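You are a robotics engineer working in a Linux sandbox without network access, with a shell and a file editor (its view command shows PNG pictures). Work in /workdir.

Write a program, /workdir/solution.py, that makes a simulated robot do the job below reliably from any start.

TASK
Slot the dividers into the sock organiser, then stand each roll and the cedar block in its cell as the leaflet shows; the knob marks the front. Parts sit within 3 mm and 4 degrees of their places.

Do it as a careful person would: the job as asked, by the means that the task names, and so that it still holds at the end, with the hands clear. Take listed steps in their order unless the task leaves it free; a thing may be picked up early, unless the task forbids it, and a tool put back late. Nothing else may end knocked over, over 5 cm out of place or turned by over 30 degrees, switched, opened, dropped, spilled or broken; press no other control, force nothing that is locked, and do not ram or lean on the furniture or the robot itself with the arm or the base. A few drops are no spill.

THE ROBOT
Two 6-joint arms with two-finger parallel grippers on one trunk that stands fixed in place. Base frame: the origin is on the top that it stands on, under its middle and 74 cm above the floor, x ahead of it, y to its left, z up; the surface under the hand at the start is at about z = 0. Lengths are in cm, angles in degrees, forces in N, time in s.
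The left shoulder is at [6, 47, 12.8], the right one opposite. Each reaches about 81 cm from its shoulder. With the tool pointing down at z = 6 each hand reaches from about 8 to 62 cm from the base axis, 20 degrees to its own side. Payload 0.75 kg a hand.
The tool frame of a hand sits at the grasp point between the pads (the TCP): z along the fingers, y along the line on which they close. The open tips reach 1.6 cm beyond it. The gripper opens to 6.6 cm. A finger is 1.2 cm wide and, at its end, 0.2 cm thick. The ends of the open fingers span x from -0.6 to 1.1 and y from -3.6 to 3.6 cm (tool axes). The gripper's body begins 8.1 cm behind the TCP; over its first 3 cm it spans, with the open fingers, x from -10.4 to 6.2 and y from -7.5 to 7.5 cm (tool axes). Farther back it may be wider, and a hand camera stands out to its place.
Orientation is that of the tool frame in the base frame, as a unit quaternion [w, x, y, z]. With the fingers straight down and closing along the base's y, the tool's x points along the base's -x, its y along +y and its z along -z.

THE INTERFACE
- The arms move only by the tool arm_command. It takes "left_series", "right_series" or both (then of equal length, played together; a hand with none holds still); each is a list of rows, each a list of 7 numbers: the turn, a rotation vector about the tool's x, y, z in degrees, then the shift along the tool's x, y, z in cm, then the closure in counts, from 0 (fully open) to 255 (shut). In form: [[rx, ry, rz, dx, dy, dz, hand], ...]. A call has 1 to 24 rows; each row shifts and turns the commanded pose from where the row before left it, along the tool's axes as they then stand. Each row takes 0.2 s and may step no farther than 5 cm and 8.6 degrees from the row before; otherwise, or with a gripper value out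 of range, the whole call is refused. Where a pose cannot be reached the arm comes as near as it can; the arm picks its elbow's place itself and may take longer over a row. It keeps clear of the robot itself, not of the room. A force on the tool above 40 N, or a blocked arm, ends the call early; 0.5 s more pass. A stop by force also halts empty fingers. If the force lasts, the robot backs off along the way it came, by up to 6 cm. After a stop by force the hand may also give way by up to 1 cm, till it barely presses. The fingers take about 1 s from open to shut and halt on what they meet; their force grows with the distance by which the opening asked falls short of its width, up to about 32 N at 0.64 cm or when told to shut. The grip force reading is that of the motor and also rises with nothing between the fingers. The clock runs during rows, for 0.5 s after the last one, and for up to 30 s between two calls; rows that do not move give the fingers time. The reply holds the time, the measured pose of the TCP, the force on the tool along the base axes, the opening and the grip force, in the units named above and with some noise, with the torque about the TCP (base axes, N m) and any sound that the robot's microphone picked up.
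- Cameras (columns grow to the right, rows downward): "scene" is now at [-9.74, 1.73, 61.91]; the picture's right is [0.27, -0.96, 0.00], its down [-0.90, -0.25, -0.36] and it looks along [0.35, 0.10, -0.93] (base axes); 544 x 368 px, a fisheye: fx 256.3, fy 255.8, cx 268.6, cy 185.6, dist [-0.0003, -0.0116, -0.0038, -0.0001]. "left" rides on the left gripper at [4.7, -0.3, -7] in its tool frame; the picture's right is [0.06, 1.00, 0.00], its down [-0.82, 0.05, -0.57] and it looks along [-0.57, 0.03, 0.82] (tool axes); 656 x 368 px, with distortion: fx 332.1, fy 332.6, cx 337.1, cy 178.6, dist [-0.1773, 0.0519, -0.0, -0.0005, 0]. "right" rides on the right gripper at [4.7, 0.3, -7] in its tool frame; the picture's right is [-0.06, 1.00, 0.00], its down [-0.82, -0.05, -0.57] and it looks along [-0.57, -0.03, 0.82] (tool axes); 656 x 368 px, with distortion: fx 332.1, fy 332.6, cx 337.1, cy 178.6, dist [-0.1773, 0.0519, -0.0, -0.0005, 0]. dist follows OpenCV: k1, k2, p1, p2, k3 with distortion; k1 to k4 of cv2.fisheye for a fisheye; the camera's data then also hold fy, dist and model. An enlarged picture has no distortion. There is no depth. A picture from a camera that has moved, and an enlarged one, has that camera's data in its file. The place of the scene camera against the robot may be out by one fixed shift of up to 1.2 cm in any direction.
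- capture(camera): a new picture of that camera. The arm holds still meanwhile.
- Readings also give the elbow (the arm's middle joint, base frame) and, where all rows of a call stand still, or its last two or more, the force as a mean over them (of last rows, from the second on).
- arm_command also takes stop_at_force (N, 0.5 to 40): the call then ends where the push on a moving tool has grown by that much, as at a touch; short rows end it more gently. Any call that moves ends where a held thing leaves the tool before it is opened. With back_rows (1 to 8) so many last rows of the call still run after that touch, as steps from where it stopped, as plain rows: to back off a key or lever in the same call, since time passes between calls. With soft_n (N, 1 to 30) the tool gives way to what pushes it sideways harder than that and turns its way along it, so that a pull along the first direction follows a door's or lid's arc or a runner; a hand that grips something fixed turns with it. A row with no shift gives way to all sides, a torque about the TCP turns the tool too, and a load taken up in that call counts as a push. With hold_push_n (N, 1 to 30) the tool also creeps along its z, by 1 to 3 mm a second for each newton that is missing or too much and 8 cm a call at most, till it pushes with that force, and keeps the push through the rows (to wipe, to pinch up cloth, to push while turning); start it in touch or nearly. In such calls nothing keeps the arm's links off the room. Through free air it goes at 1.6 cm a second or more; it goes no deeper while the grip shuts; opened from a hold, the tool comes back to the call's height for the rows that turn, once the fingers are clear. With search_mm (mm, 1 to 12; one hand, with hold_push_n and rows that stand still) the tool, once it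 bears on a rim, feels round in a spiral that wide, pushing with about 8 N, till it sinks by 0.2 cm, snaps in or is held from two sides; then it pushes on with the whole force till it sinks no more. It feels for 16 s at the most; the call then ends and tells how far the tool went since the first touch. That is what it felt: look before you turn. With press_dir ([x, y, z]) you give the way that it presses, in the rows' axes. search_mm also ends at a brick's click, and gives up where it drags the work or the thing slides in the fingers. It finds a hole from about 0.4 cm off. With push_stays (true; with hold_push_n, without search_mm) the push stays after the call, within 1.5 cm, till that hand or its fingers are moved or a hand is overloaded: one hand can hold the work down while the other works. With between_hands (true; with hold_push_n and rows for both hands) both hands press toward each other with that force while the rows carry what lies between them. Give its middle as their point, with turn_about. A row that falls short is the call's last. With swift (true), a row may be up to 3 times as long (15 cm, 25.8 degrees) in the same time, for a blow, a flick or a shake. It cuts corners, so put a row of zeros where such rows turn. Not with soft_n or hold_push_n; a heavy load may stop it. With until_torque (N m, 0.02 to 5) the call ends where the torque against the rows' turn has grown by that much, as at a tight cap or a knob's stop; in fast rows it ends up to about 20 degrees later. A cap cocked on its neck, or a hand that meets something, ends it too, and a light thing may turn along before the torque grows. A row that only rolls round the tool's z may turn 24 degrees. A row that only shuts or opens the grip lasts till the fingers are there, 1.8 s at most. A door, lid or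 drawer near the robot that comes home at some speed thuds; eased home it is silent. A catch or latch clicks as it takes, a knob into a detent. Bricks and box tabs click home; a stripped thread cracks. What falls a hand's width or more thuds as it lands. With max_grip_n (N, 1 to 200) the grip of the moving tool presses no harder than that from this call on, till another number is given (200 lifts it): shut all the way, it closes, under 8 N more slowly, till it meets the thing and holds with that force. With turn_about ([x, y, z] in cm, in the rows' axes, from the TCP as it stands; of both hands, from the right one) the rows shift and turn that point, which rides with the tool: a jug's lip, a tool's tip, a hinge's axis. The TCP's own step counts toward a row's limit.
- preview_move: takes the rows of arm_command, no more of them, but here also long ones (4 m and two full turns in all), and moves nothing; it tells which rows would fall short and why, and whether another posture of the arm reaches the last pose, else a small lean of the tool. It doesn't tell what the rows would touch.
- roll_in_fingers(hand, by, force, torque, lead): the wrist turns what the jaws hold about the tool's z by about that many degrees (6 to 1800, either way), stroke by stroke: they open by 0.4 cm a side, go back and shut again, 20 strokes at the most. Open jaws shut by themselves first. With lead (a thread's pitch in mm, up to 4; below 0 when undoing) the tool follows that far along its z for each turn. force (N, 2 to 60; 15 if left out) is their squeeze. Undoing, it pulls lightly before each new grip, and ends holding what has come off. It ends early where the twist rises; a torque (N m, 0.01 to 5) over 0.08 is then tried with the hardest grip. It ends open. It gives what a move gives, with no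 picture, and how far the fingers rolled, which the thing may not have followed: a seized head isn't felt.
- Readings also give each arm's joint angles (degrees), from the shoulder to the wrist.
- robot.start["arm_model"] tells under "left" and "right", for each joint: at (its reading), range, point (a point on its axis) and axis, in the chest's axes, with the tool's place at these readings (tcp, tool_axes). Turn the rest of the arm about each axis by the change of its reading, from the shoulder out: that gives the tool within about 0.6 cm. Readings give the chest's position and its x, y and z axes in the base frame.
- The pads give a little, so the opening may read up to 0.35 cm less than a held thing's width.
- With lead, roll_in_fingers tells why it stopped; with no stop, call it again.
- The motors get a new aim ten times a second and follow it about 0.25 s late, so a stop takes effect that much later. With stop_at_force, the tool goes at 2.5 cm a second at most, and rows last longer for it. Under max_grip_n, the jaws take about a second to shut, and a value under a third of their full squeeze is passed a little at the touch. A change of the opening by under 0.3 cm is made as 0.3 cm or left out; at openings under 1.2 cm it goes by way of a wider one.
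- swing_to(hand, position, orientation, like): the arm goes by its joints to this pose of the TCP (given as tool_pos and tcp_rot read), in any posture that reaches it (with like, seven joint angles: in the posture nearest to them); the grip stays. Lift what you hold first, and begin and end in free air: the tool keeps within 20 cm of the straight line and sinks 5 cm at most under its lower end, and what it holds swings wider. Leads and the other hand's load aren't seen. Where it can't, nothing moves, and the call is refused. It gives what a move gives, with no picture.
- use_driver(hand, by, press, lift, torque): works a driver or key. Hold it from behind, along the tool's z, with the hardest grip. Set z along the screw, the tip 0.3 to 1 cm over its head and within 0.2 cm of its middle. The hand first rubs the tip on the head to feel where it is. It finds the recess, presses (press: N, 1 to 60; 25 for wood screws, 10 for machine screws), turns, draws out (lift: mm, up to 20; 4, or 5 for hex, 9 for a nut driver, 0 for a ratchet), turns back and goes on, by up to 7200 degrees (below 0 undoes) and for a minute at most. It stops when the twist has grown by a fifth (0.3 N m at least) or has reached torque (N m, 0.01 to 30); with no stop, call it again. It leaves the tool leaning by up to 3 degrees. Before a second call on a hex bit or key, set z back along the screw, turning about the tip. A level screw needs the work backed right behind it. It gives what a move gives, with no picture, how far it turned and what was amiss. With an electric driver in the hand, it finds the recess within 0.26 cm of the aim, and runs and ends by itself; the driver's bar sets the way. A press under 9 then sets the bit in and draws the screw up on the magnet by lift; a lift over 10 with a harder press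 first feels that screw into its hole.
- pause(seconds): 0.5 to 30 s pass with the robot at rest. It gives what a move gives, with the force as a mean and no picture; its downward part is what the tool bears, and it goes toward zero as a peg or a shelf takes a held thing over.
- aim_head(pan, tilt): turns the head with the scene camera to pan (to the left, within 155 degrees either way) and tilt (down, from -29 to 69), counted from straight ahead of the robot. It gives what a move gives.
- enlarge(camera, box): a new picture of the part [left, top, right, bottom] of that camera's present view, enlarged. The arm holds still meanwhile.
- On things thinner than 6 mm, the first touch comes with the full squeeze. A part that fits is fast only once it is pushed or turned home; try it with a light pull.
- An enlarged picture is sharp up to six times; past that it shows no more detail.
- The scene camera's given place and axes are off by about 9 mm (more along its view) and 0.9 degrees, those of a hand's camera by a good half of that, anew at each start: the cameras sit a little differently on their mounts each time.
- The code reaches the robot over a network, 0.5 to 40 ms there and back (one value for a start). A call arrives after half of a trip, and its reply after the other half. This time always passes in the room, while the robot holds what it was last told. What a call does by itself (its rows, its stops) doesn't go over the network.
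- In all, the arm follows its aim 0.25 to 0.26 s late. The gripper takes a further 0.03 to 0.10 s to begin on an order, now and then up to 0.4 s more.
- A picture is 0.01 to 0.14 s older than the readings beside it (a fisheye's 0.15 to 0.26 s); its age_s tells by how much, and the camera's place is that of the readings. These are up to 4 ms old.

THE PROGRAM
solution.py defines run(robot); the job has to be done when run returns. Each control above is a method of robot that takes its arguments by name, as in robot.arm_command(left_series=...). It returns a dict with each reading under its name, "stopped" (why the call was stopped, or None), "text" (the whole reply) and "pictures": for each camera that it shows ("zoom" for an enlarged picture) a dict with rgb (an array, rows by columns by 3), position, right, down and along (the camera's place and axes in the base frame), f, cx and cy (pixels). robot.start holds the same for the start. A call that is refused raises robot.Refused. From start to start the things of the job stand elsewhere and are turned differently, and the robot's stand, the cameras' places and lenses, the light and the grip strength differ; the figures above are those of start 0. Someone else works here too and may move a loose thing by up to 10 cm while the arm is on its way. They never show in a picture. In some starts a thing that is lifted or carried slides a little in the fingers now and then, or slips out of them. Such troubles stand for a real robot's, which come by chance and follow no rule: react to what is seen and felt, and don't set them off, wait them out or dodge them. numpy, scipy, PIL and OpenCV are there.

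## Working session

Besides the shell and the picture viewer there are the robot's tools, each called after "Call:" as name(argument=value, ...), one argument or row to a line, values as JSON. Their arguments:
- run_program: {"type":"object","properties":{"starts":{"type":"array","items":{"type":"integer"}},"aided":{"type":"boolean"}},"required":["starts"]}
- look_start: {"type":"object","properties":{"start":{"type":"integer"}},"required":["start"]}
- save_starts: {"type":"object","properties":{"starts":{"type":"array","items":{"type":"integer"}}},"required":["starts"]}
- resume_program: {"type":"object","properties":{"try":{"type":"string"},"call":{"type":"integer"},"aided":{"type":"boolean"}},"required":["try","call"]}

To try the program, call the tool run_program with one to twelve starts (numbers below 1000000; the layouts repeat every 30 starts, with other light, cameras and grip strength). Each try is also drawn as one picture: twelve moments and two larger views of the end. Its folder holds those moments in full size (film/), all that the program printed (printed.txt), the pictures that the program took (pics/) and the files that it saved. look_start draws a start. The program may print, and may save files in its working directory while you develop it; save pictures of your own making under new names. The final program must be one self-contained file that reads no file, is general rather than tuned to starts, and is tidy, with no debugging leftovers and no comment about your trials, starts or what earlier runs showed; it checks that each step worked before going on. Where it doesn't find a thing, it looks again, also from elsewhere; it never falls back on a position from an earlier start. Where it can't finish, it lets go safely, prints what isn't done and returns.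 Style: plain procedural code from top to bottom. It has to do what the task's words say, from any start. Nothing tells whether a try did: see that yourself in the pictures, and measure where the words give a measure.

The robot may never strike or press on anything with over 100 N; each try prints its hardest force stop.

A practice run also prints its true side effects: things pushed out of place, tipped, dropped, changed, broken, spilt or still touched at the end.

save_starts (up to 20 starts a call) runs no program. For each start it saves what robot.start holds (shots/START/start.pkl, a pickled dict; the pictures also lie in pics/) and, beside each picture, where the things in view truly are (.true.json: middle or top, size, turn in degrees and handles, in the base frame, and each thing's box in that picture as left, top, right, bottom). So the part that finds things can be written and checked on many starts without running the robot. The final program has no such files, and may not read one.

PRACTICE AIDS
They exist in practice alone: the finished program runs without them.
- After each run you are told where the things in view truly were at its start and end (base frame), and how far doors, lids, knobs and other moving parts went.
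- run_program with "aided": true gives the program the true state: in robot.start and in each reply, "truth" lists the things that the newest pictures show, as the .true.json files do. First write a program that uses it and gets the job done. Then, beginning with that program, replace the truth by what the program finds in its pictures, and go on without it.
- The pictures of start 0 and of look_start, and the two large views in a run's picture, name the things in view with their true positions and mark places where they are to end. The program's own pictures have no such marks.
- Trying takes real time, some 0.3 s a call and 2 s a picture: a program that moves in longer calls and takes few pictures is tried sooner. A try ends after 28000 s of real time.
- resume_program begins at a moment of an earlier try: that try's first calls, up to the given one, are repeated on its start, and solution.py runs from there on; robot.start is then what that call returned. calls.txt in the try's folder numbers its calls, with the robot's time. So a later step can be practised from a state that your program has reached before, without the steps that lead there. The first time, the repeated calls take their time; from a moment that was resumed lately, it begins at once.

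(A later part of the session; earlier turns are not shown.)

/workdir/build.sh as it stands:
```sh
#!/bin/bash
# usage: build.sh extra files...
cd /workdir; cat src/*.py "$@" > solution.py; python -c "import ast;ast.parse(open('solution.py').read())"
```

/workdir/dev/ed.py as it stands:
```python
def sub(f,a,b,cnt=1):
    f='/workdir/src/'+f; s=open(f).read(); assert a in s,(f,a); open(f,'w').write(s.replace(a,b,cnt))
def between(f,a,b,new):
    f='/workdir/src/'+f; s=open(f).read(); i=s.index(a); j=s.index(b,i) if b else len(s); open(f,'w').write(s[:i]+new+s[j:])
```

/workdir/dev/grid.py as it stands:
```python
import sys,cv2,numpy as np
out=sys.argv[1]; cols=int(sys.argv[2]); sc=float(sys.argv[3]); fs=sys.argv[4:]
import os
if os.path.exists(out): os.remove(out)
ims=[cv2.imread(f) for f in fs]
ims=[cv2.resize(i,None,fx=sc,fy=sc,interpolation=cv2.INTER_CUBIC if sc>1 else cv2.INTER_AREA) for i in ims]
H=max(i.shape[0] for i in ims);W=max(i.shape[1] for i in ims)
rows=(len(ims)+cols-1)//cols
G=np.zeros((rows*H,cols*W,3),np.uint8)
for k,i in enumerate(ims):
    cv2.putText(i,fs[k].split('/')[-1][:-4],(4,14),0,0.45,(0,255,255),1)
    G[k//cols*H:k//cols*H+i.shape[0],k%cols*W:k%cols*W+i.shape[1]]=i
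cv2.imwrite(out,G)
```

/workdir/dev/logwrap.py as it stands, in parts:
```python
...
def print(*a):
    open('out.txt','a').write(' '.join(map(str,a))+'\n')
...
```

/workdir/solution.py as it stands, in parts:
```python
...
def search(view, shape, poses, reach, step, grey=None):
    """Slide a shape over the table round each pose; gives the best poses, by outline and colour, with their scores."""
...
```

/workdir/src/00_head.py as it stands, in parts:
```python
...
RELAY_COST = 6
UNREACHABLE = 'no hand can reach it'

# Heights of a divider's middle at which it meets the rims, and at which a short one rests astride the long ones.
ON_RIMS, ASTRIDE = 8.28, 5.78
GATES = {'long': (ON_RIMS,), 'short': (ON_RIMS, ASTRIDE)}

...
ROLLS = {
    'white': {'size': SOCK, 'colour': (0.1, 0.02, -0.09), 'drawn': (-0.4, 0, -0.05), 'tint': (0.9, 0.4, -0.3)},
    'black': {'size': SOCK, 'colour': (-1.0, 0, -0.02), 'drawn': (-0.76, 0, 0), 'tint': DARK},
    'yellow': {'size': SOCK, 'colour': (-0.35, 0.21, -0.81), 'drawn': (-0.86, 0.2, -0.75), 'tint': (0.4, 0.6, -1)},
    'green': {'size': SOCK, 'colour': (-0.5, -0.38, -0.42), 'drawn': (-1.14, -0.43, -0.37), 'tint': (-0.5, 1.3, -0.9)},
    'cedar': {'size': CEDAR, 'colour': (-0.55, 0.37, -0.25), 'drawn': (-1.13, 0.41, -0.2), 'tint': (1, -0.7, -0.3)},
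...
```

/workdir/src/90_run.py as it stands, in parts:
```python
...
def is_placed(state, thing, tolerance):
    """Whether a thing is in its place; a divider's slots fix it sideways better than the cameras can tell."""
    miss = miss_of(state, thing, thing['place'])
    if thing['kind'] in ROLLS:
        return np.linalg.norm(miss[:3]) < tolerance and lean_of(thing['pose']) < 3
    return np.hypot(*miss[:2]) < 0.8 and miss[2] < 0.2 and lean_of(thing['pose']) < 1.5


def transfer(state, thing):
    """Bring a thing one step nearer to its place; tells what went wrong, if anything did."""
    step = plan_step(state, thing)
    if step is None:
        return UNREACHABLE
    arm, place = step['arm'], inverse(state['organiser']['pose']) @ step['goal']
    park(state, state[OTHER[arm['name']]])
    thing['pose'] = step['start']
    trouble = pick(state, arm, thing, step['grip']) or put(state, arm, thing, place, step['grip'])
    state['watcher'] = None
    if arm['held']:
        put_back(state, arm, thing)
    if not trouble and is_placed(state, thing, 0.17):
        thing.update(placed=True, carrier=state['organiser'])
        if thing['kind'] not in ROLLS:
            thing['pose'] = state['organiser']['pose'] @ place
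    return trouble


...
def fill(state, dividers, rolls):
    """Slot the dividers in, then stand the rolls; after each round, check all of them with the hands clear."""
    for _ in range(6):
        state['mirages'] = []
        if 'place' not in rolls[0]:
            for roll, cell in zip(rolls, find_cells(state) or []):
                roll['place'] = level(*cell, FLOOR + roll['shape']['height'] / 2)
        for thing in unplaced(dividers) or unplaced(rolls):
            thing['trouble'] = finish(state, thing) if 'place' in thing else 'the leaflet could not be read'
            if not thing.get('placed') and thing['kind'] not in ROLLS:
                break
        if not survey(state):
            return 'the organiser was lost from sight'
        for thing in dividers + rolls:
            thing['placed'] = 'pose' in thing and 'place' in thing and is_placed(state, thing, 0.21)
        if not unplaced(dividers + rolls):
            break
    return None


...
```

View /tmp/g.png

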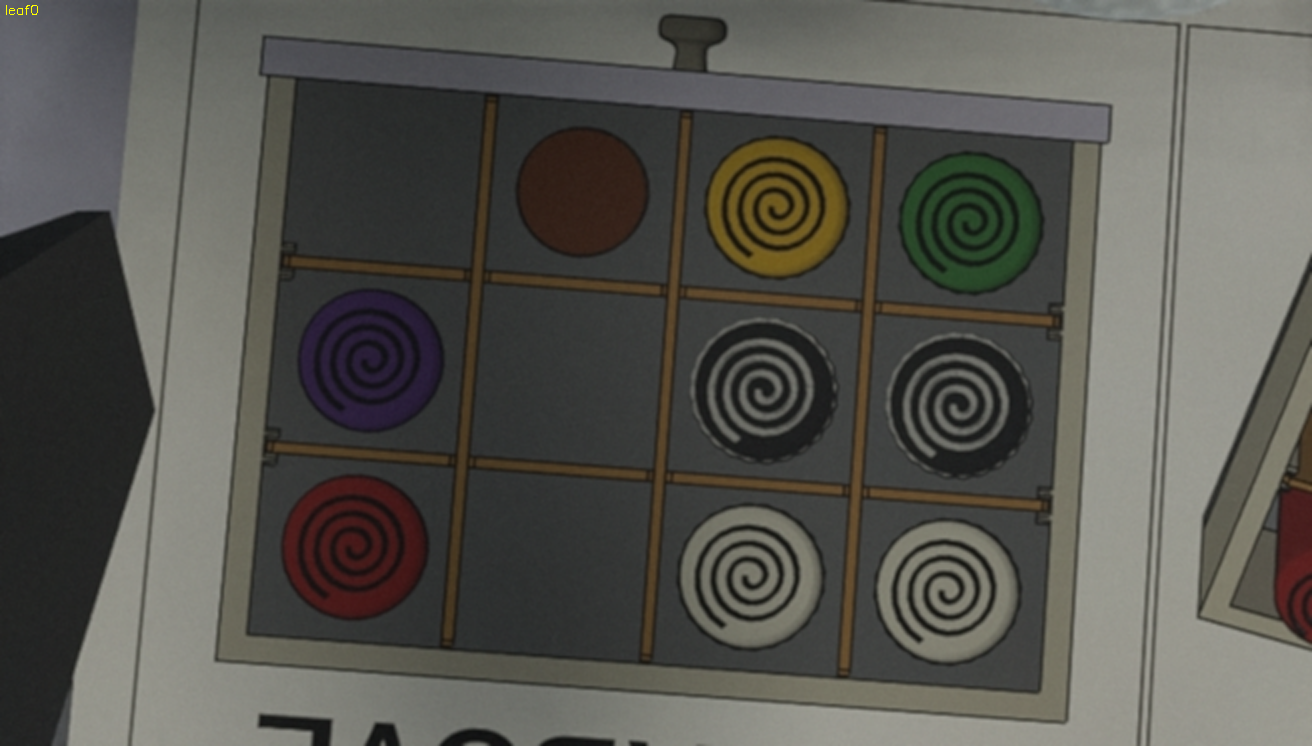

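```bash
cd /workdir && python - <<'EOF'
import cv2,numpy as np
from scipy.optimize import minimize
from scipy.ndimage import map_coordinates,gaussian_filter
np.set_printoptions(precision=2,suppress=True)
im=cv2.imread('runs/032_start0/leaf0.png').astype(float); g=np.log(im.mean(2)+5)
ridge=gaussian_filter(g,2.0)-gaussian_filter(g,0.7)
src=np.float32([(-10,-14),(-10,14),(10,14),(10,-14)])
c0=(np.float32([(296,79),(1073,141),(1039,691),(247,635)])+.5)/2-.5
def at(H,p):
    q=cv2.perspectiveTransform(np.float64(p)[None],H)[0]; return map_coordinates(ridge,q.T[::-1],order=3,prefilter=False)
def seg(a,b): return np.linspace(a,b,150)
lines=np.vstack([seg((x+s,-13),(x+s,13)) for x in(-10/3,10/3) for s in(-.2,.2)]+[seg((-9.5,y+s),(9.5,y+s)) for y in(-7,0,7) for s in(-.2,.2)]+[seg((x,-14),(x,14)) for x in(-10,10,11)]+[seg((-10,y),(10,y)) for y in(-15,-14,14,15)])
Hof=lambda c:cv2.getPerspectiveTransform(src,np.float32(c.reshape(4,2)))
r=minimize(lambda c:-at(Hof(c),lines).mean(),c0.ravel(),method='Powell'); H=Hof(r.x); print(r.fun,r.x-c0.ravel())
a=np.linspace(0,2*np.pi,200); u=np.c_[np.cos(a),np.sin(a)]
for n,p,rad in (('cedar',(-6.7,-3.5),2.3),('yellow',(-6.7,3.5),2.53),('green',(-6.7,10.5),2.53),('purple',(0,-10.5),2.53),('red',(6.7,-10.5),2.53),('white',(6.7,3.5),2.53),('white',(6.7,10.5),2.53)):
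    r=minimize(lambda v:-at(H,v[:2]+v[2]*u).mean(),[*p,rad],method='Nelder-Mead',options={'initial_simplex':np.array([*p,rad])+np.vstack([np.zeros(3),0.05*np.eye(3)])}); print(n,r.x)
EOF
```

```text
-0.13256865724575811 [ 0.44 -0.41 -0.43  0.01  0.1   0.31  0.08 -0.94]
cedar [-6.71 -3.52  2.31]
yellow [-6.71  3.49  2.57]
green [-6.71 10.5   2.55]
purple [ -0.02 -10.54   2.52]
red [  6.67 -10.54   2.52]
white [6.67 3.48 2.58]
white [ 6.67 10.49  2.59]
```

```bash
cd /workdir && python - <<'EOF'
exec(open('dev/lib.py').read())
import re
rows=[]
for d in sorted(glob.glob('runs/02[678]_start*')+glob.glob('runs/031_start*')):
    if d.endswith('027_start32'): continue
    L=open(d+'/out.txt').read().split('\n'); head=None; looks=[]
    for l in L:
        if l.startswith('====='): head=l.split(); looks=[]
        m=re.match(r'look \d+ (\w+) est \[(.*?)\] lean ([\d.]+) err \[(.*?)\]',l)
        if m: looks.append((np.array(m[2].split(),float),np.array(m[4].split(),float)))
        if l.startswith('RESULT') and ' None ' in l[:20] and head[2] in ROLLS and abs(looks[-1][0][0])<10 and len(looks)>=4:
            e=looks[-1][0]; c=np.array([np.round(e[0]/6.667)*6.667,(np.floor(e[1]/7)+.5)*7]); rows.append(np.r_[e[:2]-c,looks[-1][1][:2]])
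r=np.array(rows); print(len(r),r.mean(0),r.std(0))
for off in (0,0.05):
    e=r[:,:2]-(off,0); t=np.linalg.norm(e-r[:,2:],axis=1); n=np.linalg.norm(e,axis=1)
    for tol in (0.17,0.15,0.13):
        ok=n<tol; print(off,tol,'retry',round(1-ok.mean(),2),'worst true',np.sort(t[ok])[::-1][:5])
EOF
```

```text
303 [ 0.05 -0.01 -0.   -0.01] [0.08 0.08 0.05 0.05]
0 0.17 retry 0.13 worst true [0.27 0.27 0.26 0.26 0.25]
0 0.15 retry 0.2 worst true [0.27 0.26 0.25 0.23 0.22]
0 0.13 retry 0.31 worst true [0.27 0.26 0.22 0.22 0.21]
0.05 0.17 retry 0.09 worst true [0.3  0.24 0.23 0.23 0.23]
0.05 0.15 retry 0.14 worst true [0.3  0.24 0.23 0.23 0.23]
0.05 0.13 retry 0.26 worst true [0.24 0.23 0.23 0.23 0.21]
```

```bash
cd /workdir && python - <<'EOF'
exec(open('dev/ed.py').read())
sub('90_run.py',"is_placed(state, thing, 0.17)","is_placed(state, thing, SET_WITHIN)")
sub('90_run.py',"is_placed(state, thing, 0.21)","is_placed(state, thing, KEPT_WITHIN)")
sub('00_head.py',"UNREACHABLE = 'no hand can reach it'\n","""UNREACHABLE = 'no hand can reach it'

# How far a roll may measure from its place when it is set down, and at a later check.
SET_WITHIN, KEPT_WITHIN = 0.15, 0.21
""")
EOF
./build.sh && cp -r src old/src_033 && python - <<'EOF'
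import ast,re
s=open('/workdir/solution.py').read(); t=ast.parse(s)
names=[n.name for n in t.body if isinstance(n,ast.FunctionDef)]+[x.id for n in t.body if isinstance(n,ast.Assign) for tt in n.targets for x in ast.walk(tt) if isinstance(x,ast.Name)]+[a.asname or a.name for n in t.body if isinstance(n,(ast.Import,ast.ImportFrom)) for a in n.names]
print('unused:',[n for n in names if len(re.findall(r'\b'+n+r'\b',s))<2]); print('longest line',max(map(len,s.split('\n'))),'lines',s.count('\n'))
print([l.strip() for l in s.split('\n') if re.search(r'truth|open\(|pickle|imwrite|debug|print\(',l)])
EOF
cat > dev/judge.py <<'EOF'
import sys,re,numpy as np
for l in sys.stdin:
    T=[(m[1],np.array(m[2].split(','),float),float(m[3])) for m in re.finditer(r'([a-z ]+) middle \[(.*?)\], turned (\S+)',l)]
    o=next(t for t in T if 'organiser' in t[0]); c=o[1][:2]+(1.175,0)
    print(max(min(np.hypot(*(t[1][:2]-c-(x,y))) for x in(-20/3,0,20/3) for y in(-10.5,-3.5,3.5,10.5)) for t in T if 'roll' in t[0] or 'cedar' in t[0]).round(2))
EOF
rm -rf runs/022_* runs/024_*
```

```text
unused: ['run']
longest line 134 lines 1424
["print(f'Stopped early: {trouble}.')", 'print(f"Not done: a {thing[\'kind\']} {name}; {thing.get(\'trouble\') or \'it is not in its place\'}.")', "print('Done: all dividers and rolls are in their places.')"]
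```

Call:
run_program(
  starts=[112,113,114,115,116,117,118,119,120,121,122,123],
)

```text
start 112: the program ran to its end; ended at 1136 s after 887 calls; force stops 0; side effects: none; picture: runs/033_start112/film.png
truly, at the start (base frame, cm): sock organiser middle [36.5, 2.0, 4.4], turned -90.0 degrees; long divider middle [44.6, 33.9, 2.9], turned -90.0 degrees; long divider middle [40.6, 33.9, 2.9], turned -90.0 degrees; short divider middle [36.6, 33.9, 2.9], turned -90.0 degrees; short divider middle [32.6, 33.9, 2.9], turned -90.0 degrees; short divider middle [28.6, 34.0, 2.9], turned -90.0 degrees; sock roll middle [35.5, -37.2, 4.0], turned -90.0 degrees; sock roll middle [43.7, -20.8, 4.0], turned -90.0 degrees; sock roll middle [27.3, -29.0, 4.0], turned -90.0 degrees; sock roll middle [43.7, -37.2, 4.0], turned -90.0 degrees; sock roll middle [43.7, -29.0, 4.0], turned -90.0 degrees; sock roll middle [27.3, -37.2, 4.0], turned -90.0 degrees; rolled tie middle [35.5, -20.8, 4.2], turned -90.0 degrees; rolled tie middle [27.3, -20.8, 4.2], turned -90.0 degrees; cedar block middle [35.5, -29.0, 3.9], turned -90.0 degrees; sock tray middle [35.5, -29.0, 0.6], turned -90.0 degrees
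truly, at the end (base frame, cm): sock organiser middle [36.5, 2.0, 4.4], turned -90.0 degrees; long divider middle [41.0, 2.1, 3.3], turned -90.0 degrees; long divider middle [34.4, 2.1, 3.3], turned -90.0 degrees; short divider middle [37.7, 9.1, 3.3], turned 0.0 degrees; short divider middle [37.7, 2.1, 3.3], turned 0.0 degrees; short divider middle [37.7, -4.9, 3.3], turned 0.0 degrees; sock roll middle [44.5, 5.5, 4.4], turned -75.0 degrees; sock roll middle [44.3, 12.6, 4.4], turned -23.0 degrees; sock roll middle [37.6, 12.5, 4.4], turned -22.0 degrees; sock roll middle [37.6, 5.5, 4.4], turned -59.0 degrees; sock roll middle [31.0, 12.5, 4.4], turned 1.0 degrees; sock roll middle [31.0, 5.5, 4.4], turned -15.0 degrees; rolled tie middle [44.5, -8.5, 4.6], turned -120.0 degrees; rolled tie middle [37.7, -8.4, 4.6], turned -90.0 degrees; cedar block middle [32.9, -44.1, 3.0], turned -24.0 degrees; divider tray middle [36.5, 33.9, 1.0], turned -90.0 degrees
truly, parts that move: socket bar switch turns from -6 (shut) to 6 (open) degrees: -6 at the start, -6 to -6 on the way, -6 at the end
Not done: a cedar block; it was not found.

start 113: the program ran to its end; ended at 868 s after 713 calls; force stops 0; side effects: none; picture: runs/033_start113/film.png
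truly, at the start (base frame, cm): sock organiser middle [31.6, 1.8, 4.4], turned -90.0 degrees; long divider middle [39.5, 33.8, 2.9], turned -91.0 degrees; long divider middle [35.5, 33.9, 2.9], turned -91.0 degrees; short divider middle [31.5, 33.9, 2.9], turned -91.0 degrees; short divider middle [27.5, 34.0, 2.9], turned -91.0 degrees; short divider middle [23.5, 34.0, 2.9], turned -91.0 degrees; sock roll middle [30.5, -37.2, 4.0], turned -90.0 degrees; sock roll middle [38.7, -20.8, 4.0], turned -90.0 degrees; sock roll middle [22.3, -29.0, 4.0], turned -90.0 degrees; sock roll middle [38.7, -37.2, 4.0], turned -90.0 degrees; sock roll middle [38.7, -29.0, 4.0], turned -90.0 degrees; sock roll middle [22.3, -37.2, 4.0], turned -90.0 degrees; rolled tie middle [30.5, -20.8, 4.2], turned -90.0 degrees; rolled tie middle [22.3, -20.8, 4.2], turned -90.0 degrees; cedar block middle [30.5, -29.0, 3.9], turned -90.0 degrees; sock tray middle [30.5, -29.0, 0.6], turned -90.0 degrees
truly, at the end (base frame, cm): sock organiser middle [31.6, 1.7, 4.4], turned -91.0 degrees; long divider middle [29.4, 1.6, 3.3], turned -91.0 degrees; long divider middle [36.1, 1.6, 3.3], turned -91.0 degrees; short divider middle [32.8, 8.6, 3.3], turned -1.0 degrees; short divider middle [32.8, 1.6, 3.3], turned 0.0 degrees; short divider middle [32.7, -5.4, 3.3], turned 180.0 degrees; sock roll middle [39.5, 12.0, 4.4], turned -15.0 degrees; sock roll middle [39.5, 5.2, 4.4], turned -91.0 degrees; sock roll middle [32.7, 5.2, 4.4], turned 30.0 degrees; sock roll middle [33.0, 12.2, 4.4], turned -45.0 degrees; sock roll middle [26.2, 12.1, 4.4], turned 29.0 degrees; sock roll middle [26.1, 5.2, 4.4], turned -122.0 degrees; rolled tie middle [39.3, -9.0, 4.6], turned -121.0 degrees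; rolled tie middle [32.7, -8.8, 4.6], turned -91.0 degrees; cedar block middle [26.2, -1.8, 4.3], turned -91.0 degrees; divider tray middle [31.1, 33.9, 1.0], turned -91.0 degrees
truly, parts that move: socket bar switch turns from -6 (shut) to 6 (open) degrees: -6 at the start, -6 to -6 on the way, -6 at the end
Done: all dividers and rolls are in their places.

start 114: the program ran to its end; ended at 935 s after 745 calls; force stops 0; side effects: none; picture: runs/033_start114/film.png
truly, at the start (base frame, cm): sock organiser middle [36.5, 2.0, 4.4], turned -90.0 degrees; long divider middle [43.0, 35.0, 2.9], turned -90.0 degrees; long divider middle [39.0, 35.0, 2.9], turned -90.0 degrees; short divider middle [35.0, 35.0, 2.9], turned -90.0 degrees; short divider middle [31.0, 35.0, 2.9], turned -90.0 degrees; short divider middle [27.0, 35.0, 2.9], turned -90.0 degrees; sock roll middle [35.5, -37.2, 4.0], turned -90.0 degrees; sock roll middle [43.7, -20.8, 4.0], turned -90.0 degrees; sock roll middle [27.3, -29.0, 4.0], turned -90.0 degrees; sock roll middle [43.7, -37.2, 4.0], turned -90.0 degrees; sock roll middle [43.7, -29.0, 4.0], turned -90.0 degrees; sock roll middle [27.3, -37.2, 4.0], turned -90.0 degrees; rolled tie middle [35.5, -20.8, 4.2], turned -90.0 degrees; rolled tie middle [27.3, -20.8, 4.2], turned -90.0 degrees; cedar block middle [35.5, -29.0, 3.9], turned -90.0 degrees; sock tray middle [35.5, -29.0, 0.6], turned -90.0 degrees
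truly, at the end (base frame, cm): sock organiser middle [36.5, 2.0, 4.4], turned -90.0 degrees; long divider middle [41.0, 1.9, 3.3], turned -90.0 degrees; long divider middle [34.4, 1.9, 3.3], turned -90.0 degrees; short divider middle [37.7, 8.9, 3.3], turned 0.0 degrees; short divider middle [37.7, 1.9, 3.3], turned 0.0 degrees; short divider middle [37.7, -5.1, 3.3], turned -180.0 degrees; sock roll middle [44.4, 12.4, 4.4], turned -30.0 degrees; sock roll middle [44.5, 5.5, 4.4], turned -75.0 degrees; sock roll middle [37.7, 5.6, 4.4], turned -150.0 degrees; sock roll middle [37.7, 12.5, 4.4], turned 22.0 degrees; sock roll middle [31.0, 12.4, 4.4], turned 1.0 degrees; sock roll middle [30.9, 5.5, 4.4], turned 46.0 degrees; rolled tie middle [44.4, -8.4, 4.6], turned -120.0 degrees; rolled tie middle [37.7, -8.4, 4.6], turned -90.0 degrees; cedar block middle [31.1, -1.4, 4.3], turned -90.0 degrees; divider tray middle [34.6, 35.0, 1.0], turned -90.0 degrees
truly, parts that move: socket bar switch turns from -6 (shut) to 6 (open) degrees: -6 at the start, -6 to -6 on the way, -6 at the end
Done: all dividers and rolls are in their places.

start 115: the program ran to its end; ended at 977 s after 770 calls; force stops 0; side effects: none; picture: runs/033_start115/film.png
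truly, at the start (base frame, cm): sock organiser middle [36.5, 2.0, 4.4], turned -90.0 degrees; long divider middle [43.0, 35.0, 2.9], turned -90.0 degrees; long divider middle [39.0, 35.0, 2.9], turned -90.0 degrees; short divider middle [35.0, 35.0, 2.9], turned -90.0 degrees; short divider middle [31.0, 35.0, 2.9], turned -90.0 degrees; short divider middle [27.0, 35.0, 2.9], turned -90.0 degrees; sock roll middle [35.5, -37.2, 4.0], turned -90.0 degrees; sock roll middle [43.7, -20.8, 4.0], turned -90.0 degrees; sock roll middle [27.3, -29.0, 4.0], turned -90.0 degrees; sock roll middle [43.7, -37.2, 4.0], turned -90.0 degrees; sock roll middle [43.7, -29.0, 4.0], turned -90.0 degrees; sock roll middle [27.3, -37.2, 4.0], turned -90.0 degrees; rolled tie middle [35.5, -20.8, 4.2], turned -90.0 degrees; rolled tie middle [27.3, -20.8, 4.2], turned -90.0 degrees; cedar block middle [35.5, -29.0, 3.9], turned -90.0 degrees; sock tray middle [35.5, -29.0, 0.6], turned -90.0 degrees
truly, at the end (base frame, cm): sock organiser middle [36.5, 2.0, 4.4], turned -90.0 degrees; long divider middle [41.0, 2.0, 3.3], turned -90.0 degrees; long divider middle [34.3, 2.0, 3.3], turned -90.0 degrees; short divider middle [37.7, 9.0, 3.3], turned 0.0 degrees; short divider middle [37.7, -5.0, 3.3], turned 0.0 degrees; short divider middle [37.7, 2.0, 3.3], turned 180.0 degrees; sock roll middle [44.3, 5.6, 4.4], turned -90.0 degrees; sock roll middle [44.5, 12.5, 4.4], turned -44.0 degrees; sock roll middle [37.7, 12.4, 4.4], turned -45.0 degrees; sock roll middle [37.6, 5.5, 4.4], turned -59.0 degrees; sock roll middle [31.0, 12.5, 4.4], turned 15.0 degrees; sock roll middle [31.0, 5.5, 4.4], turned 30.0 degrees; rolled tie middle [44.4, -8.4, 4.6], turned -120.0 degrees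; rolled tie middle [37.6, -8.5, 4.6], turned -90.0 degrees; cedar block middle [31.0, -1.6, 4.3], turned -90.0 degrees; divider tray middle [34.6, 35.0, 1.0], turned -90.0 degrees
truly, parts that move: socket bar switch turns from -6 (shut) to 6 (open) degrees: -6 at the start, -6 to -6 on the way, -6 at the end
Done: all dividers and rolls are in their places.

start 116: the program ran to its end; ended at 870 s after 702 calls; force stops 0; side effects: none; picture: runs/033_start116/film.png
truly, at the start (base frame, cm): sock organiser middle [31.5, 2.0, 4.4], turned -90.0 degrees; long divider middle [38.0, 35.0, 2.9], turned -90.0 degrees; long divider middle [34.0, 35.0, 2.9], turned -90.0 degrees; short divider middle [30.0, 35.0, 2.9], turned -90.0 degrees; short divider middle [26.0, 35.0, 2.9], turned -90.0 degrees; short divider middle [22.0, 35.0, 2.9], turned -90.0 degrees; sock roll middle [30.5, -37.2, 4.0], turned -90.0 degrees; sock roll middle [38.7, -20.8, 4.0], turned -90.0 degrees; sock roll middle [22.3, -29.0, 4.0], turned -90.0 degrees; sock roll middle [38.7, -37.2, 4.0], turned -90.0 degrees; sock roll middle [38.7, -29.0, 4.0], turned -90.0 degrees; sock roll middle [22.3, -37.2, 4.0], turned -90.0 degrees; rolled tie middle [30.5, -20.8, 4.2], turned -90.0 degrees; rolled tie middle [22.3, -20.8, 4.2], turned -90.0 degrees; cedar block middle [30.5, -29.0, 3.9], turned -90.0 degrees; socket bar switch middle [48.9, 29.8, 8.1], turned to -6.0 degrees (shut -6.0, open 6.0)
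truly, at the end (base frame, cm): sock organiser middle [31.5, 2.0, 4.4], turned -90.0 degrees; long divider middle [29.4, 1.9, 3.3], turned -90.0 degrees; long divider middle [36.0, 2.0, 3.3], turned -90.0 degrees; short divider middle [32.7, -5.1, 3.3], turned -180.0 degrees; short divider middle [32.7, 8.9, 3.3], turned 0.0 degrees; short divider middle [32.7, 1.9, 3.3], turned -180.0 degrees; sock roll middle [39.3, 12.5, 4.4], turned -27.0 degrees; sock roll middle [39.3, 5.5, 4.4], turned -90.0 degrees; sock roll middle [32.5, 5.4, 4.4], turned 32.0 degrees; sock roll middle [32.6, 12.5, 4.4], turned -44.0 degrees; sock roll middle [25.9, 12.4, 4.4], turned 16.0 degrees; sock roll middle [25.9, 5.4, 4.4], turned 54.0 degrees; rolled tie middle [39.5, -8.6, 4.6], turned -119.0 degrees; rolled tie middle [32.7, -8.4, 4.6], turned -89.0 degrees; cedar block middle [26.0, -1.5, 4.3], turned -89.0 degrees; socket bar switch middle [48.9, 29.8, 8.1], turned to -6.0 degrees (shut -6.0, open 6.0)
truly, parts that move: socket bar switch turns from -6 (shut) to 6 (open) degrees: -6 at the start, -6 to -6 on the way, -6 at the end
Done: all dividers and rolls are in their places.

start 117: the program ran to its end; ended at 1086 s after 869 calls; force stops 0; side effects: none; picture: runs/033_start117/film.png
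truly, at the start (base frame, cm): sock organiser middle [36.5, 2.0, 4.4], turned -90.0 degrees; long divider middle [43.0, 35.0, 2.9], turned -90.0 degrees; long divider middle [39.0, 35.0, 2.9], turned -90.0 degrees; short divider middle [35.0, 35.0, 2.9], turned -90.0 degrees; short divider middle [31.0, 35.0, 2.9], turned -90.0 degrees; short divider middle [27.0, 35.0, 2.9], turned -90.0 degrees; sock roll middle [35.5, -37.2, 4.0], turned -90.0 degrees; sock roll middle [43.7, -20.8, 4.0], turned -90.0 degrees; sock roll middle [27.3, -29.0, 4.0], turned -90.0 degrees; sock roll middle [43.7, -37.2, 4.0], turned -90.0 degrees; sock roll middle [43.7, -29.0, 4.0], turned -90.0 degrees; sock roll middle [27.3, -37.2, 4.0], turned -90.0 degrees; rolled tie middle [35.5, -20.8, 4.2], turned -90.0 degrees; rolled tie middle [27.3, -20.8, 4.2], turned -90.0 degrees; cedar block middle [35.5, -29.0, 3.9], turned -90.0 degrees; sock tray middle [35.5, -29.0, 0.6], turned -90.0 degrees
truly, at the end (base frame, cm): sock organiser middle [36.5, 2.0, 4.4], turned -90.0 degrees; long divider middle [41.0, 2.0, 3.3], turned -90.0 degrees; long divider middle [34.3, 2.0, 3.3], turned -90.0 degrees; short divider middle [37.7, 9.0, 3.3], turned 0.0 degrees; short divider middle [37.7, -5.0, 3.3], turned 0.0 degrees; short divider middle [37.6, 2.0, 3.3], turned 180.0 degrees; sock roll middle [44.3, 5.5, 4.4], turned -77.0 degrees; sock roll middle [44.4, 12.5, 4.4], turned -30.0 degrees; sock roll middle [37.7, 5.5, 4.4], turned 0.0 degrees; sock roll middle [37.6, 12.6, 4.4], turned 0.0 degrees; sock roll middle [30.9, 12.5, 4.4], turned 0.0 degrees; sock roll middle [31.0, 5.5, 4.4], turned -15.0 degrees; rolled tie middle [44.4, -8.4, 4.6], turned -121.0 degrees; rolled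 tie middle [37.7, -8.5, 4.6], turned -91.0 degrees; cedar block middle [31.0, -1.6, 4.3], turned -90.0 degrees; divider tray middle [34.9, 35.0, 1.0], turned -90.0 degrees
truly, parts that move: socket bar switch turns from -6 (shut) to 6 (open) degrees: -6 at the start, -6 to -6 on the way, -6 at the end
Done: all dividers and rolls are in their places.

start 118: the program ran to its end; ended at 1018 s after 818 calls; force stops 0; side effects: none; picture: runs/033_start118/film.png
truly, at the start (base frame, cm): sock organiser middle [31.5, 2.0, 4.4], turned -90.0 degrees; long divider middle [38.0, 35.0, 2.9], turned -90.0 degrees; long divider middle [34.0, 35.0, 2.9], turned -90.0 degrees; short divider middle [30.0, 35.0, 2.9], turned -90.0 degrees; short divider middle [26.0, 35.0, 2.9], turned -90.0 degrees; short divider middle [22.0, 35.0, 2.9], turned -90.0 degrees; sock roll middle [30.1, -37.4, 4.0], turned -90.0 degrees; sock roll middle [38.4, -21.1, 4.0], turned -90.0 degrees; sock roll middle [21.9, -29.2, 4.0], turned -90.0 degrees; sock roll middle [38.3, -37.5, 4.0], turned -90.0 degrees; sock roll middle [38.3, -29.3, 4.0], turned -90.0 degrees; sock roll middle [21.9, -37.4, 4.0], turned -90.0 degrees; rolled tie middle [30.2, -21.0, 4.2], turned -90.0 degrees; rolled tie middle [22.0, -21.0, 4.2], turned -90.0 degrees; cedar block middle [30.1, -29.2, 3.9], turned -90.0 degrees; organiser leaflet middle [56.4, -12.5, 13.3], turned -90.0 degrees
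truly, at the end (base frame, cm): sock organiser middle [31.5, 2.0, 4.4], turned -90.0 degrees; long divider middle [29.3, 2.0, 3.3], turned -90.0 degrees; long divider middle [36.0, 2.0, 3.3], turned -90.0 degrees; short divider middle [32.6, 9.0, 3.3], turned 0.0 degrees; short divider middle [32.7, 2.0, 3.3], turned 0.0 degrees; short divider middle [32.7, -5.0, 3.3], turned 180.0 degrees; sock roll middle [39.4, 5.4, 4.4], turned -90.0 degrees; sock roll middle [39.3, 12.4, 4.4], turned -19.0 degrees; sock roll middle [32.7, 12.5, 4.4], turned -14.0 degrees; sock roll middle [32.6, 5.6, 4.4], turned -59.0 degrees; sock roll middle [26.0, 12.5, 4.4], turned 30.0 degrees; sock roll middle [26.0, 5.4, 4.4], turned 46.0 degrees; rolled tie middle [39.4, -8.6, 4.6], turned -121.0 degrees; rolled tie middle [32.7, -8.5, 4.6], turned -90.0 degrees; cedar block middle [26.0, -1.6, 4.3], turned -90.0 degrees; divider tray middle [29.7, 35.0, 1.0], turned -90.0 degrees
truly, parts that move: socket bar switch turns from -6 (shut) to 6 (open) degrees: -6 at the start, -6 to -6 on the way, -6 at the end
Done: all dividers and rolls are in their places.

start 119: the program ran to its end; ended at 980 s after 765 calls; force stops 0; side effects: none; picture: runs/033_start119/film.png
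truly, at the start (base frame, cm): sock organiser middle [36.6, 0.8, 4.4], turned -90.0 degrees; long divider middle [45.0, 33.1, 2.9], turned -94.0 degrees; long divider middle [41.0, 33.4, 2.9], turned -94.0 degrees; short divider middle [37.0, 33.7, 2.9], turned -94.0 degrees; short divider middle [33.1, 34.0, 2.9], turned -94.0 degrees; short divider middle [29.1, 34.3, 2.9], turned -94.0 degrees; sock roll middle [35.5, -37.2, 4.0], turned -90.0 degrees; sock roll middle [43.7, -20.8, 4.0], turned -90.0 degrees; sock roll middle [27.3, -29.0, 4.0], turned -90.0 degrees; sock roll middle [43.7, -37.2, 4.0], turned -90.0 degrees; sock roll middle [43.7, -29.0, 4.0], turned -90.0 degrees; sock roll middle [27.3, -37.2, 4.0], turned -90.0 degrees; rolled tie middle [35.5, -20.8, 4.2], turned -90.0 degrees; rolled tie middle [27.3, -20.8, 4.2], turned -90.0 degrees; cedar block middle [35.5, -29.0, 3.9], turned -90.0 degrees; sock tray middle [35.5, -29.0, 0.6], turned -90.0 degrees
truly, at the end (base frame, cm): sock organiser middle [36.6, 0.8, 4.4], turned -90.0 degrees; long divider middle [41.1, 0.9, 3.3], turned -90.0 degrees; long divider middle [34.4, 1.0, 3.3], turned -90.0 degrees; short divider middle [37.8, 7.9, 3.3], turned 0.0 degrees; short divider middle [37.7, 0.9, 3.3], turned 0.0 degrees; short divider middle [37.7, -6.1, 3.3], turned 180.0 degrees; sock roll middle [44.5, 4.3, 4.4], turned -91.0 degrees; sock roll middle [44.5, 11.3, 4.4], turned -31.0 degrees; sock roll middle [37.8, 11.4, 4.4], turned -31.0 degrees; sock roll middle [37.7, 4.4, 4.4], turned -61.0 degrees; sock roll middle [31.2, 11.4, 4.4], turned -1.0 degrees; sock roll middle [31.1, 4.3, 4.4], turned -167.0 degrees; rolled tie middle [44.5, -9.7, 4.6], turned -122.0 degrees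; rolled tie middle [37.6, -9.6, 4.6], turned -91.0 degrees; cedar block middle [31.1, -2.7, 4.3], turned -91.0 degrees; sock tray middle [35.5, -29.0, 0.6], turned -90.0 degrees
truly, parts that move: socket bar switch turns from -6 (shut) to 6 (open) degrees: -6 at the start, -6 to -6 on the way, -6 at the end
Done: all dividers and rolls are in their places.

start 120: the program ran to its end; ended at 852 s after 705 calls; force stops 0; side effects: none; picture: runs/033_start120/film.png
truly, at the start (base frame, cm): sock organiser middle [31.5, 2.0, 4.4], turned -90.0 degrees; long divider middle [37.8, 33.8, 2.9], turned -90.0 degrees; long divider middle [33.8, 33.8, 2.9], turned -90.0 degrees; short divider middle [29.8, 33.8, 2.9], turned -90.0 degrees; short divider middle [25.8, 33.9, 2.9], turned -90.0 degrees; short divider middle [21.8, 33.9, 2.9], turned -90.0 degrees; sock roll middle [30.5, -37.2, 4.0], turned -90.0 degrees; sock roll middle [38.7, -20.8, 4.0], turned -90.0 degrees; sock roll middle [22.3, -29.0, 4.0], turned -90.0 degrees; sock roll middle [38.7, -37.2, 4.0], turned -90.0 degrees; sock roll middle [38.7, -29.0, 4.0], turned -90.0 degrees; sock roll middle [22.3, -37.2, 4.0], turned -90.0 degrees; rolled tie middle [30.5, -20.8, 4.2], turned -90.0 degrees; rolled tie middle [22.3, -20.8, 4.2], turned -90.0 degrees; cedar block middle [30.5, -29.0, 3.9], turned -90.0 degrees; sock tray middle [30.5, -29.0, 0.6], turned -90.0 degrees
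truly, at the end (base frame, cm): sock organiser middle [31.5, 2.0, 4.4], turned -90.0 degrees; long divider middle [29.4, 1.9, 3.3], turned -90.0 degrees; long divider middle [36.1, 1.9, 3.3], turned -90.0 degrees; short divider middle [32.7, 1.9, 3.3], turned 0.0 degrees; short divider middle [32.7, -5.1, 3.3], turned -180.0 degrees; short divider middle [32.7, 8.9, 3.3], turned -179.0 degrees; sock roll middle [39.5, 5.5, 4.4], turned -89.0 degrees; sock roll middle [39.4, 12.4, 4.4], turned -60.0 degrees; sock roll middle [32.7, 5.4, 4.4], turned 31.0 degrees; sock roll middle [32.6, 12.5, 4.4], turned -59.0 degrees; sock roll middle [26.0, 12.5, 4.4], turned -36.0 degrees; sock roll middle [26.0, 5.6, 4.4], turned -45.0 degrees; rolled tie middle [39.5, -8.6, 4.6], turned -79.0 degrees; rolled tie middle [32.7, -8.5, 4.6], turned -89.0 degrees; cedar block middle [26.0, -1.5, 4.3], turned -89.0 degrees; divider tray middle [29.6, 33.9, 1.0], turned -91.0 degrees
truly, parts that move: socket bar switch turns from -6 (shut) to 6 (open) degrees: -6 at the start, -6 to -6 on the way, -6 at the end
Done: all dividers and rolls are in their places.

start 121: the program ran to its end; ended at 936 s after 716 calls; force stops 0; side effects: none; picture: runs/033_start121/film.png
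truly, at the start (base frame, cm): sock organiser middle [31.2, -1.8, 4.4], turned -91.0 degrees; long divider middle [38.0, 30.0, 2.9], turned -90.0 degrees; long divider middle [34.0, 30.0, 2.9], turned -90.0 degrees; short divider middle [30.0, 30.0, 2.9], turned -90.0 degrees; short divider middle [26.0, 30.0, 2.9], turned -90.0 degrees; short divider middle [22.0, 30.0, 2.9], turned -90.0 degrees; sock roll middle [30.5, -42.2, 4.0], turned -90.0 degrees; sock roll middle [38.7, -25.8, 4.0], turned -90.0 degrees; sock roll middle [22.3, -34.0, 4.0], turned -90.0 degrees; sock roll middle [38.7, -42.2, 4.0], turned -90.0 degrees; sock roll middle [38.7, -34.0, 4.0], turned -90.0 degrees; sock roll middle [22.3, -42.2, 4.0], turned -90.0 degrees; rolled tie middle [30.5, -25.8, 4.2], turned -90.0 degrees; rolled tie middle [22.3, -25.8, 4.2], turned -90.0 degrees; cedar block middle [30.5, -34.0, 3.9], turned -90.0 degrees; socket bar switch middle [48.9, 24.8, 8.1], turned to -6.0 degrees (shut -6.0, open 6.0)
truly, at the end (base frame, cm): sock organiser middle [31.2, -1.8, 4.4], turned -91.0 degrees; long divider middle [29.1, -1.6, 3.3], turned -91.0 degrees; long divider middle [35.7, -1.7, 3.3], turned -91.0 degrees; short divider middle [32.5, 5.3, 3.3], turned -1.0 degrees; short divider middle [32.4, -1.7, 3.3], turned -1.0 degrees; short divider middle [32.3, -8.7, 3.3], turned -1.0 degrees; sock roll middle [39.1, 8.6, 4.4], turned -76.0 degrees; sock roll middle [39.1, 1.8, 4.4], turned -61.0 degrees; sock roll middle [32.6, 8.7, 4.4], turned 28.0 degrees; sock roll middle [32.5, 1.7, 4.4], turned -46.0 degrees; sock roll middle [25.8, 8.8, 4.4], turned 26.0 degrees; sock roll middle [25.8, 1.7, 4.4], turned -61.0 degrees; rolled tie middle [39.0,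 -12.4, 4.6], turned -121.0 degrees; rolled tie middle [32.3, -12.3, 4.6], turned -91.0 degrees; cedar block middle [25.6, -5.1, 4.3], turned -92.0 degrees; sock tray middle [30.5, -34.0, 0.6], turned -90.0 degrees
truly, parts that move: socket bar switch turns from -6 (shut) to 6 (open) degrees: -6 at the start, -6 to -6 on the way, -6 at the end
Done: all dividers and rolls are in their places.

start 122: the program ran to its end; ended at 924 s after 749 calls; force stops 0; side effects: none; picture: runs/033_start122/film.png
truly, at the start (base frame, cm): sock organiser middle [36.5, -8.0, 4.4], turned -90.0 degrees; long divider middle [43.0, 25.0, 2.9], turned -90.0 degrees; long divider middle [39.0, 25.0, 2.9], turned -90.0 degrees; short divider middle [35.0, 25.0, 2.9], turned -90.0 degrees; short divider middle [31.0, 25.0, 2.9], turned -90.0 degrees; short divider middle [27.0, 25.0, 2.9], turned -90.0 degrees; sock roll middle [35.5, -47.2, 4.0], turned -90.0 degrees; sock roll middle [43.7, -30.8, 4.0], turned -90.0 degrees; sock roll middle [27.3, -39.0, 4.0], turned -90.0 degrees; sock roll middle [43.7, -47.2, 4.0], turned -90.0 degrees; sock roll middle [43.7, -39.0, 4.0], turned -90.0 degrees; sock roll middle [27.3, -47.2, 4.0], turned -90.0 degrees; rolled tie middle [36.1, -29.4, 4.2], turned -89.0 degrees; rolled tie middle [27.3, -30.8, 4.2], turned -90.0 degrees; cedar block middle [35.5, -39.0, 3.9], turned -90.0 degrees; sock tray middle [35.5, -39.0, 0.6], turned -90.0 degrees
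truly, at the end (base frame, cm): sock organiser middle [36.5, -8.0, 4.4], turned -90.0 degrees; long divider middle [41.0, -7.9, 3.3], turned -90.0 degrees; long divider middle [34.4, -7.9, 3.3], turned -90.0 degrees; short divider middle [37.7, -0.9, 3.3], turned 0.0 degrees; short divider middle [37.7, -14.9, 3.3], turned -180.0 degrees; short divider middle [37.7, -7.9, 3.3], turned -180.0 degrees; sock roll middle [44.5, -4.5, 4.4], turned -45.0 degrees; sock roll middle [44.5, 2.6, 4.4], turned -59.0 degrees; sock roll middle [37.6, 2.6, 4.4], turned -121.0 degrees; sock roll middle [37.8, -4.5, 4.4], turned -45.0 degrees; sock roll middle [31.1, 2.6, 4.4], turned -83.0 degrees; sock roll middle [31.0, -4.6, 4.4], turned -45.0 degrees; rolled tie middle [44.6, -18.5, 4.6], turned -104.0 degrees; rolled tie middle [37.8, -18.4, 4.6], turned -76.0 degrees; cedar block middle [31.0, -11.5, 4.3], turned -60.0 degrees; sock tray middle [35.5, -39.0, 0.6], turned -90.0 degrees
truly, parts that move: socket bar switch turns from -6 (shut) to 6 (open) degrees: -6 at the start, -6 to -6 on the way, -6 at the end
Done: all dividers and rolls are in their places.

start 123: the program ran to its end; ended at 999 s after 802 calls; force stops 0; side effects: none; picture: runs/033_start123/film.png
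truly, at the start (base frame, cm): sock organiser middle [36.5, 2.0, 4.4], turned -90.0 degrees; long divider middle [44.6, 34.7, 2.9], turned -88.0 degrees; long divider middle [40.6, 34.5, 2.9], turned -88.0 degrees; short divider middle [36.6, 34.4, 2.9], turned -88.0 degrees; short divider middle [32.6, 34.3, 2.9], turned -88.0 degrees; short divider middle [28.6, 34.1, 2.9], turned -88.0 degrees; sock roll middle [35.5, -37.2, 4.0], turned -90.0 degrees; sock roll middle [43.7, -20.8, 4.0], turned -90.0 degrees; sock roll middle [27.3, -29.0, 4.0], turned -90.0 degrees; sock roll middle [43.7, -37.2, 4.0], turned -90.0 degrees; sock roll middle [43.7, -29.0, 4.0], turned -90.0 degrees; sock roll middle [27.3, -37.2, 4.0], turned -90.0 degrees; rolled tie middle [35.5, -20.8, 4.2], turned -90.0 degrees; rolled tie middle [27.3, -20.8, 4.2], turned -90.0 degrees; cedar block middle [35.5, -29.0, 3.9], turned -90.0 degrees; sock tray middle [35.5, -29.0, 0.6], turned -90.0 degrees
truly, at the end (base frame, cm): sock organiser middle [36.5, 2.0, 4.4], turned -90.0 degrees; long divider middle [34.4, 2.1, 3.3], turned -90.0 degrees; long divider middle [41.1, 2.1, 3.3], turned -90.0 degrees; short divider middle [37.7, 9.1, 3.3], turned 0.0 degrees; short divider middle [37.7, 2.1, 3.3], turned 0.0 degrees; short divider middle [37.7, -4.9, 3.3], turned -180.0 degrees; sock roll middle [44.5, 12.6, 4.4], turned -29.0 degrees; sock roll middle [44.4, 5.6, 4.4], turned -75.0 degrees; sock roll middle [37.7, 5.5, 4.4], turned -150.0 degrees; sock roll middle [37.6, 12.6, 4.4], turned 15.0 degrees; sock roll middle [31.1, 12.5, 4.4], turned 15.0 degrees; sock roll middle [31.0, 5.6, 4.4], turned 27.0 degrees; rolled tie middle [44.4, -8.6, 4.6], turned -121.0 degrees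; rolled tie middle [37.7, -8.5, 4.6], turned -90.0 degrees; cedar block middle [31.0, -1.6, 4.3], turned -90.0 degrees; divider tray middle [36.4, 34.4, 1.0], turned -88.0 degrees
truly, parts that move: socket bar switch turns from -6 (shut) to 6 (open) degrees: -6 at the start, -6 to -6 on the way, -6 at the end
Done: all dividers and rolls are in their places.
```

```bash
cd /workdir && cp solution.py old/solution_033.py; P=runs/033_start112/pics; python - <<'EOF'
import glob,os
fs=sorted(glob.glob('/workdir/runs/033_start112/pics/*.png'),key=lambda f:int(os.path.basename(f).split('_')[0]))
print(' '.join(os.path.basename(f)[:-4] for f in fs if 600<int(os.path.basename(f).split('_')[0])<830))
EOF
grep -v -E '^[0-9]+ [0-9.]+ s [a-z_]+$' runs/033_start112/calls.txt | head
```

```text
607_right 608_zoom 614_left 615_zoom 623_left 624_zoom 632_left 633_zoom 645_left 646_zoom 649_left 650_zoom 659_left 660_zoom 668_left 669_zoom 675_left 676_zoom 682_right 683_zoom 691_right 692_zoom 700_right 701_zoom 707_right 708_zoom 715_left 716_zoom 724_left 725_zoom 732_left 733_zoom 739_left 740_zoom 743_left 744_zoom 753_left 754_zoom 762_left 763_zoom 769_left 770_zoom 774_right 775_zoom 786_scene 787_zoom 788_zoom 789_zoom 790_zoom 791_zoom 793_left 797_right 801_right 805_right 806_zoom 814_right 815_zoom 824_right 825_zoom
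```

```bash
cd /workdir && P=runs/033_start112/pics; python dev/grid.py /tmp/g.png 2 0.9 $P/774_right.png $P/775_zoom.png $P/786_scene.png $P/791_zoom.png $P/801_right.png $P/805_right.png; python - <<'EOF'
L=open('/workdir/runs/033_start112/calls.txt').read().split('\n')
import re
n=0;out=[]
for i,l in enumerate(L):
    if l.endswith('capture') and i+5<len(L) and all(x.endswith('enlarge') for x in L[i+1:i+6]): out.append(i)
print([L[i] for i in out]); i=[i for i in out if int(L[i].split()[0])>600][0]; print(' | '.join(L[i-16:i+1]))
EOF
```

```text
['5 9.7 s capture', '210 287.6 s capture', '328 428.2 s capture', '736 926.2 s capture', '814 1022.9 s capture', '831 1051.1 s capture', '848 1079.0 s capture', '865 1107.0 s capture', '882 1135.0 s capture']
720 901.0 s enlarge | 721 906.8 s arm_command | 722 907.7 s arm_command | 723 910.5 s arm_command | 724 910.5 s capture | 725 910.5 s enlarge | 726 911.5 s arm_command | 727 912.5 s arm_command | 728 913.4 s arm_command | 729 914.3 s arm_command | 730 916.0 s arm_command | 731 917.9 s arm_command | 732 920.4 s arm_command | 733 921.7 s arm_command | 734 923.4 s arm_command | 735 926.2 s arm_command | 736 926.2 s capture
```

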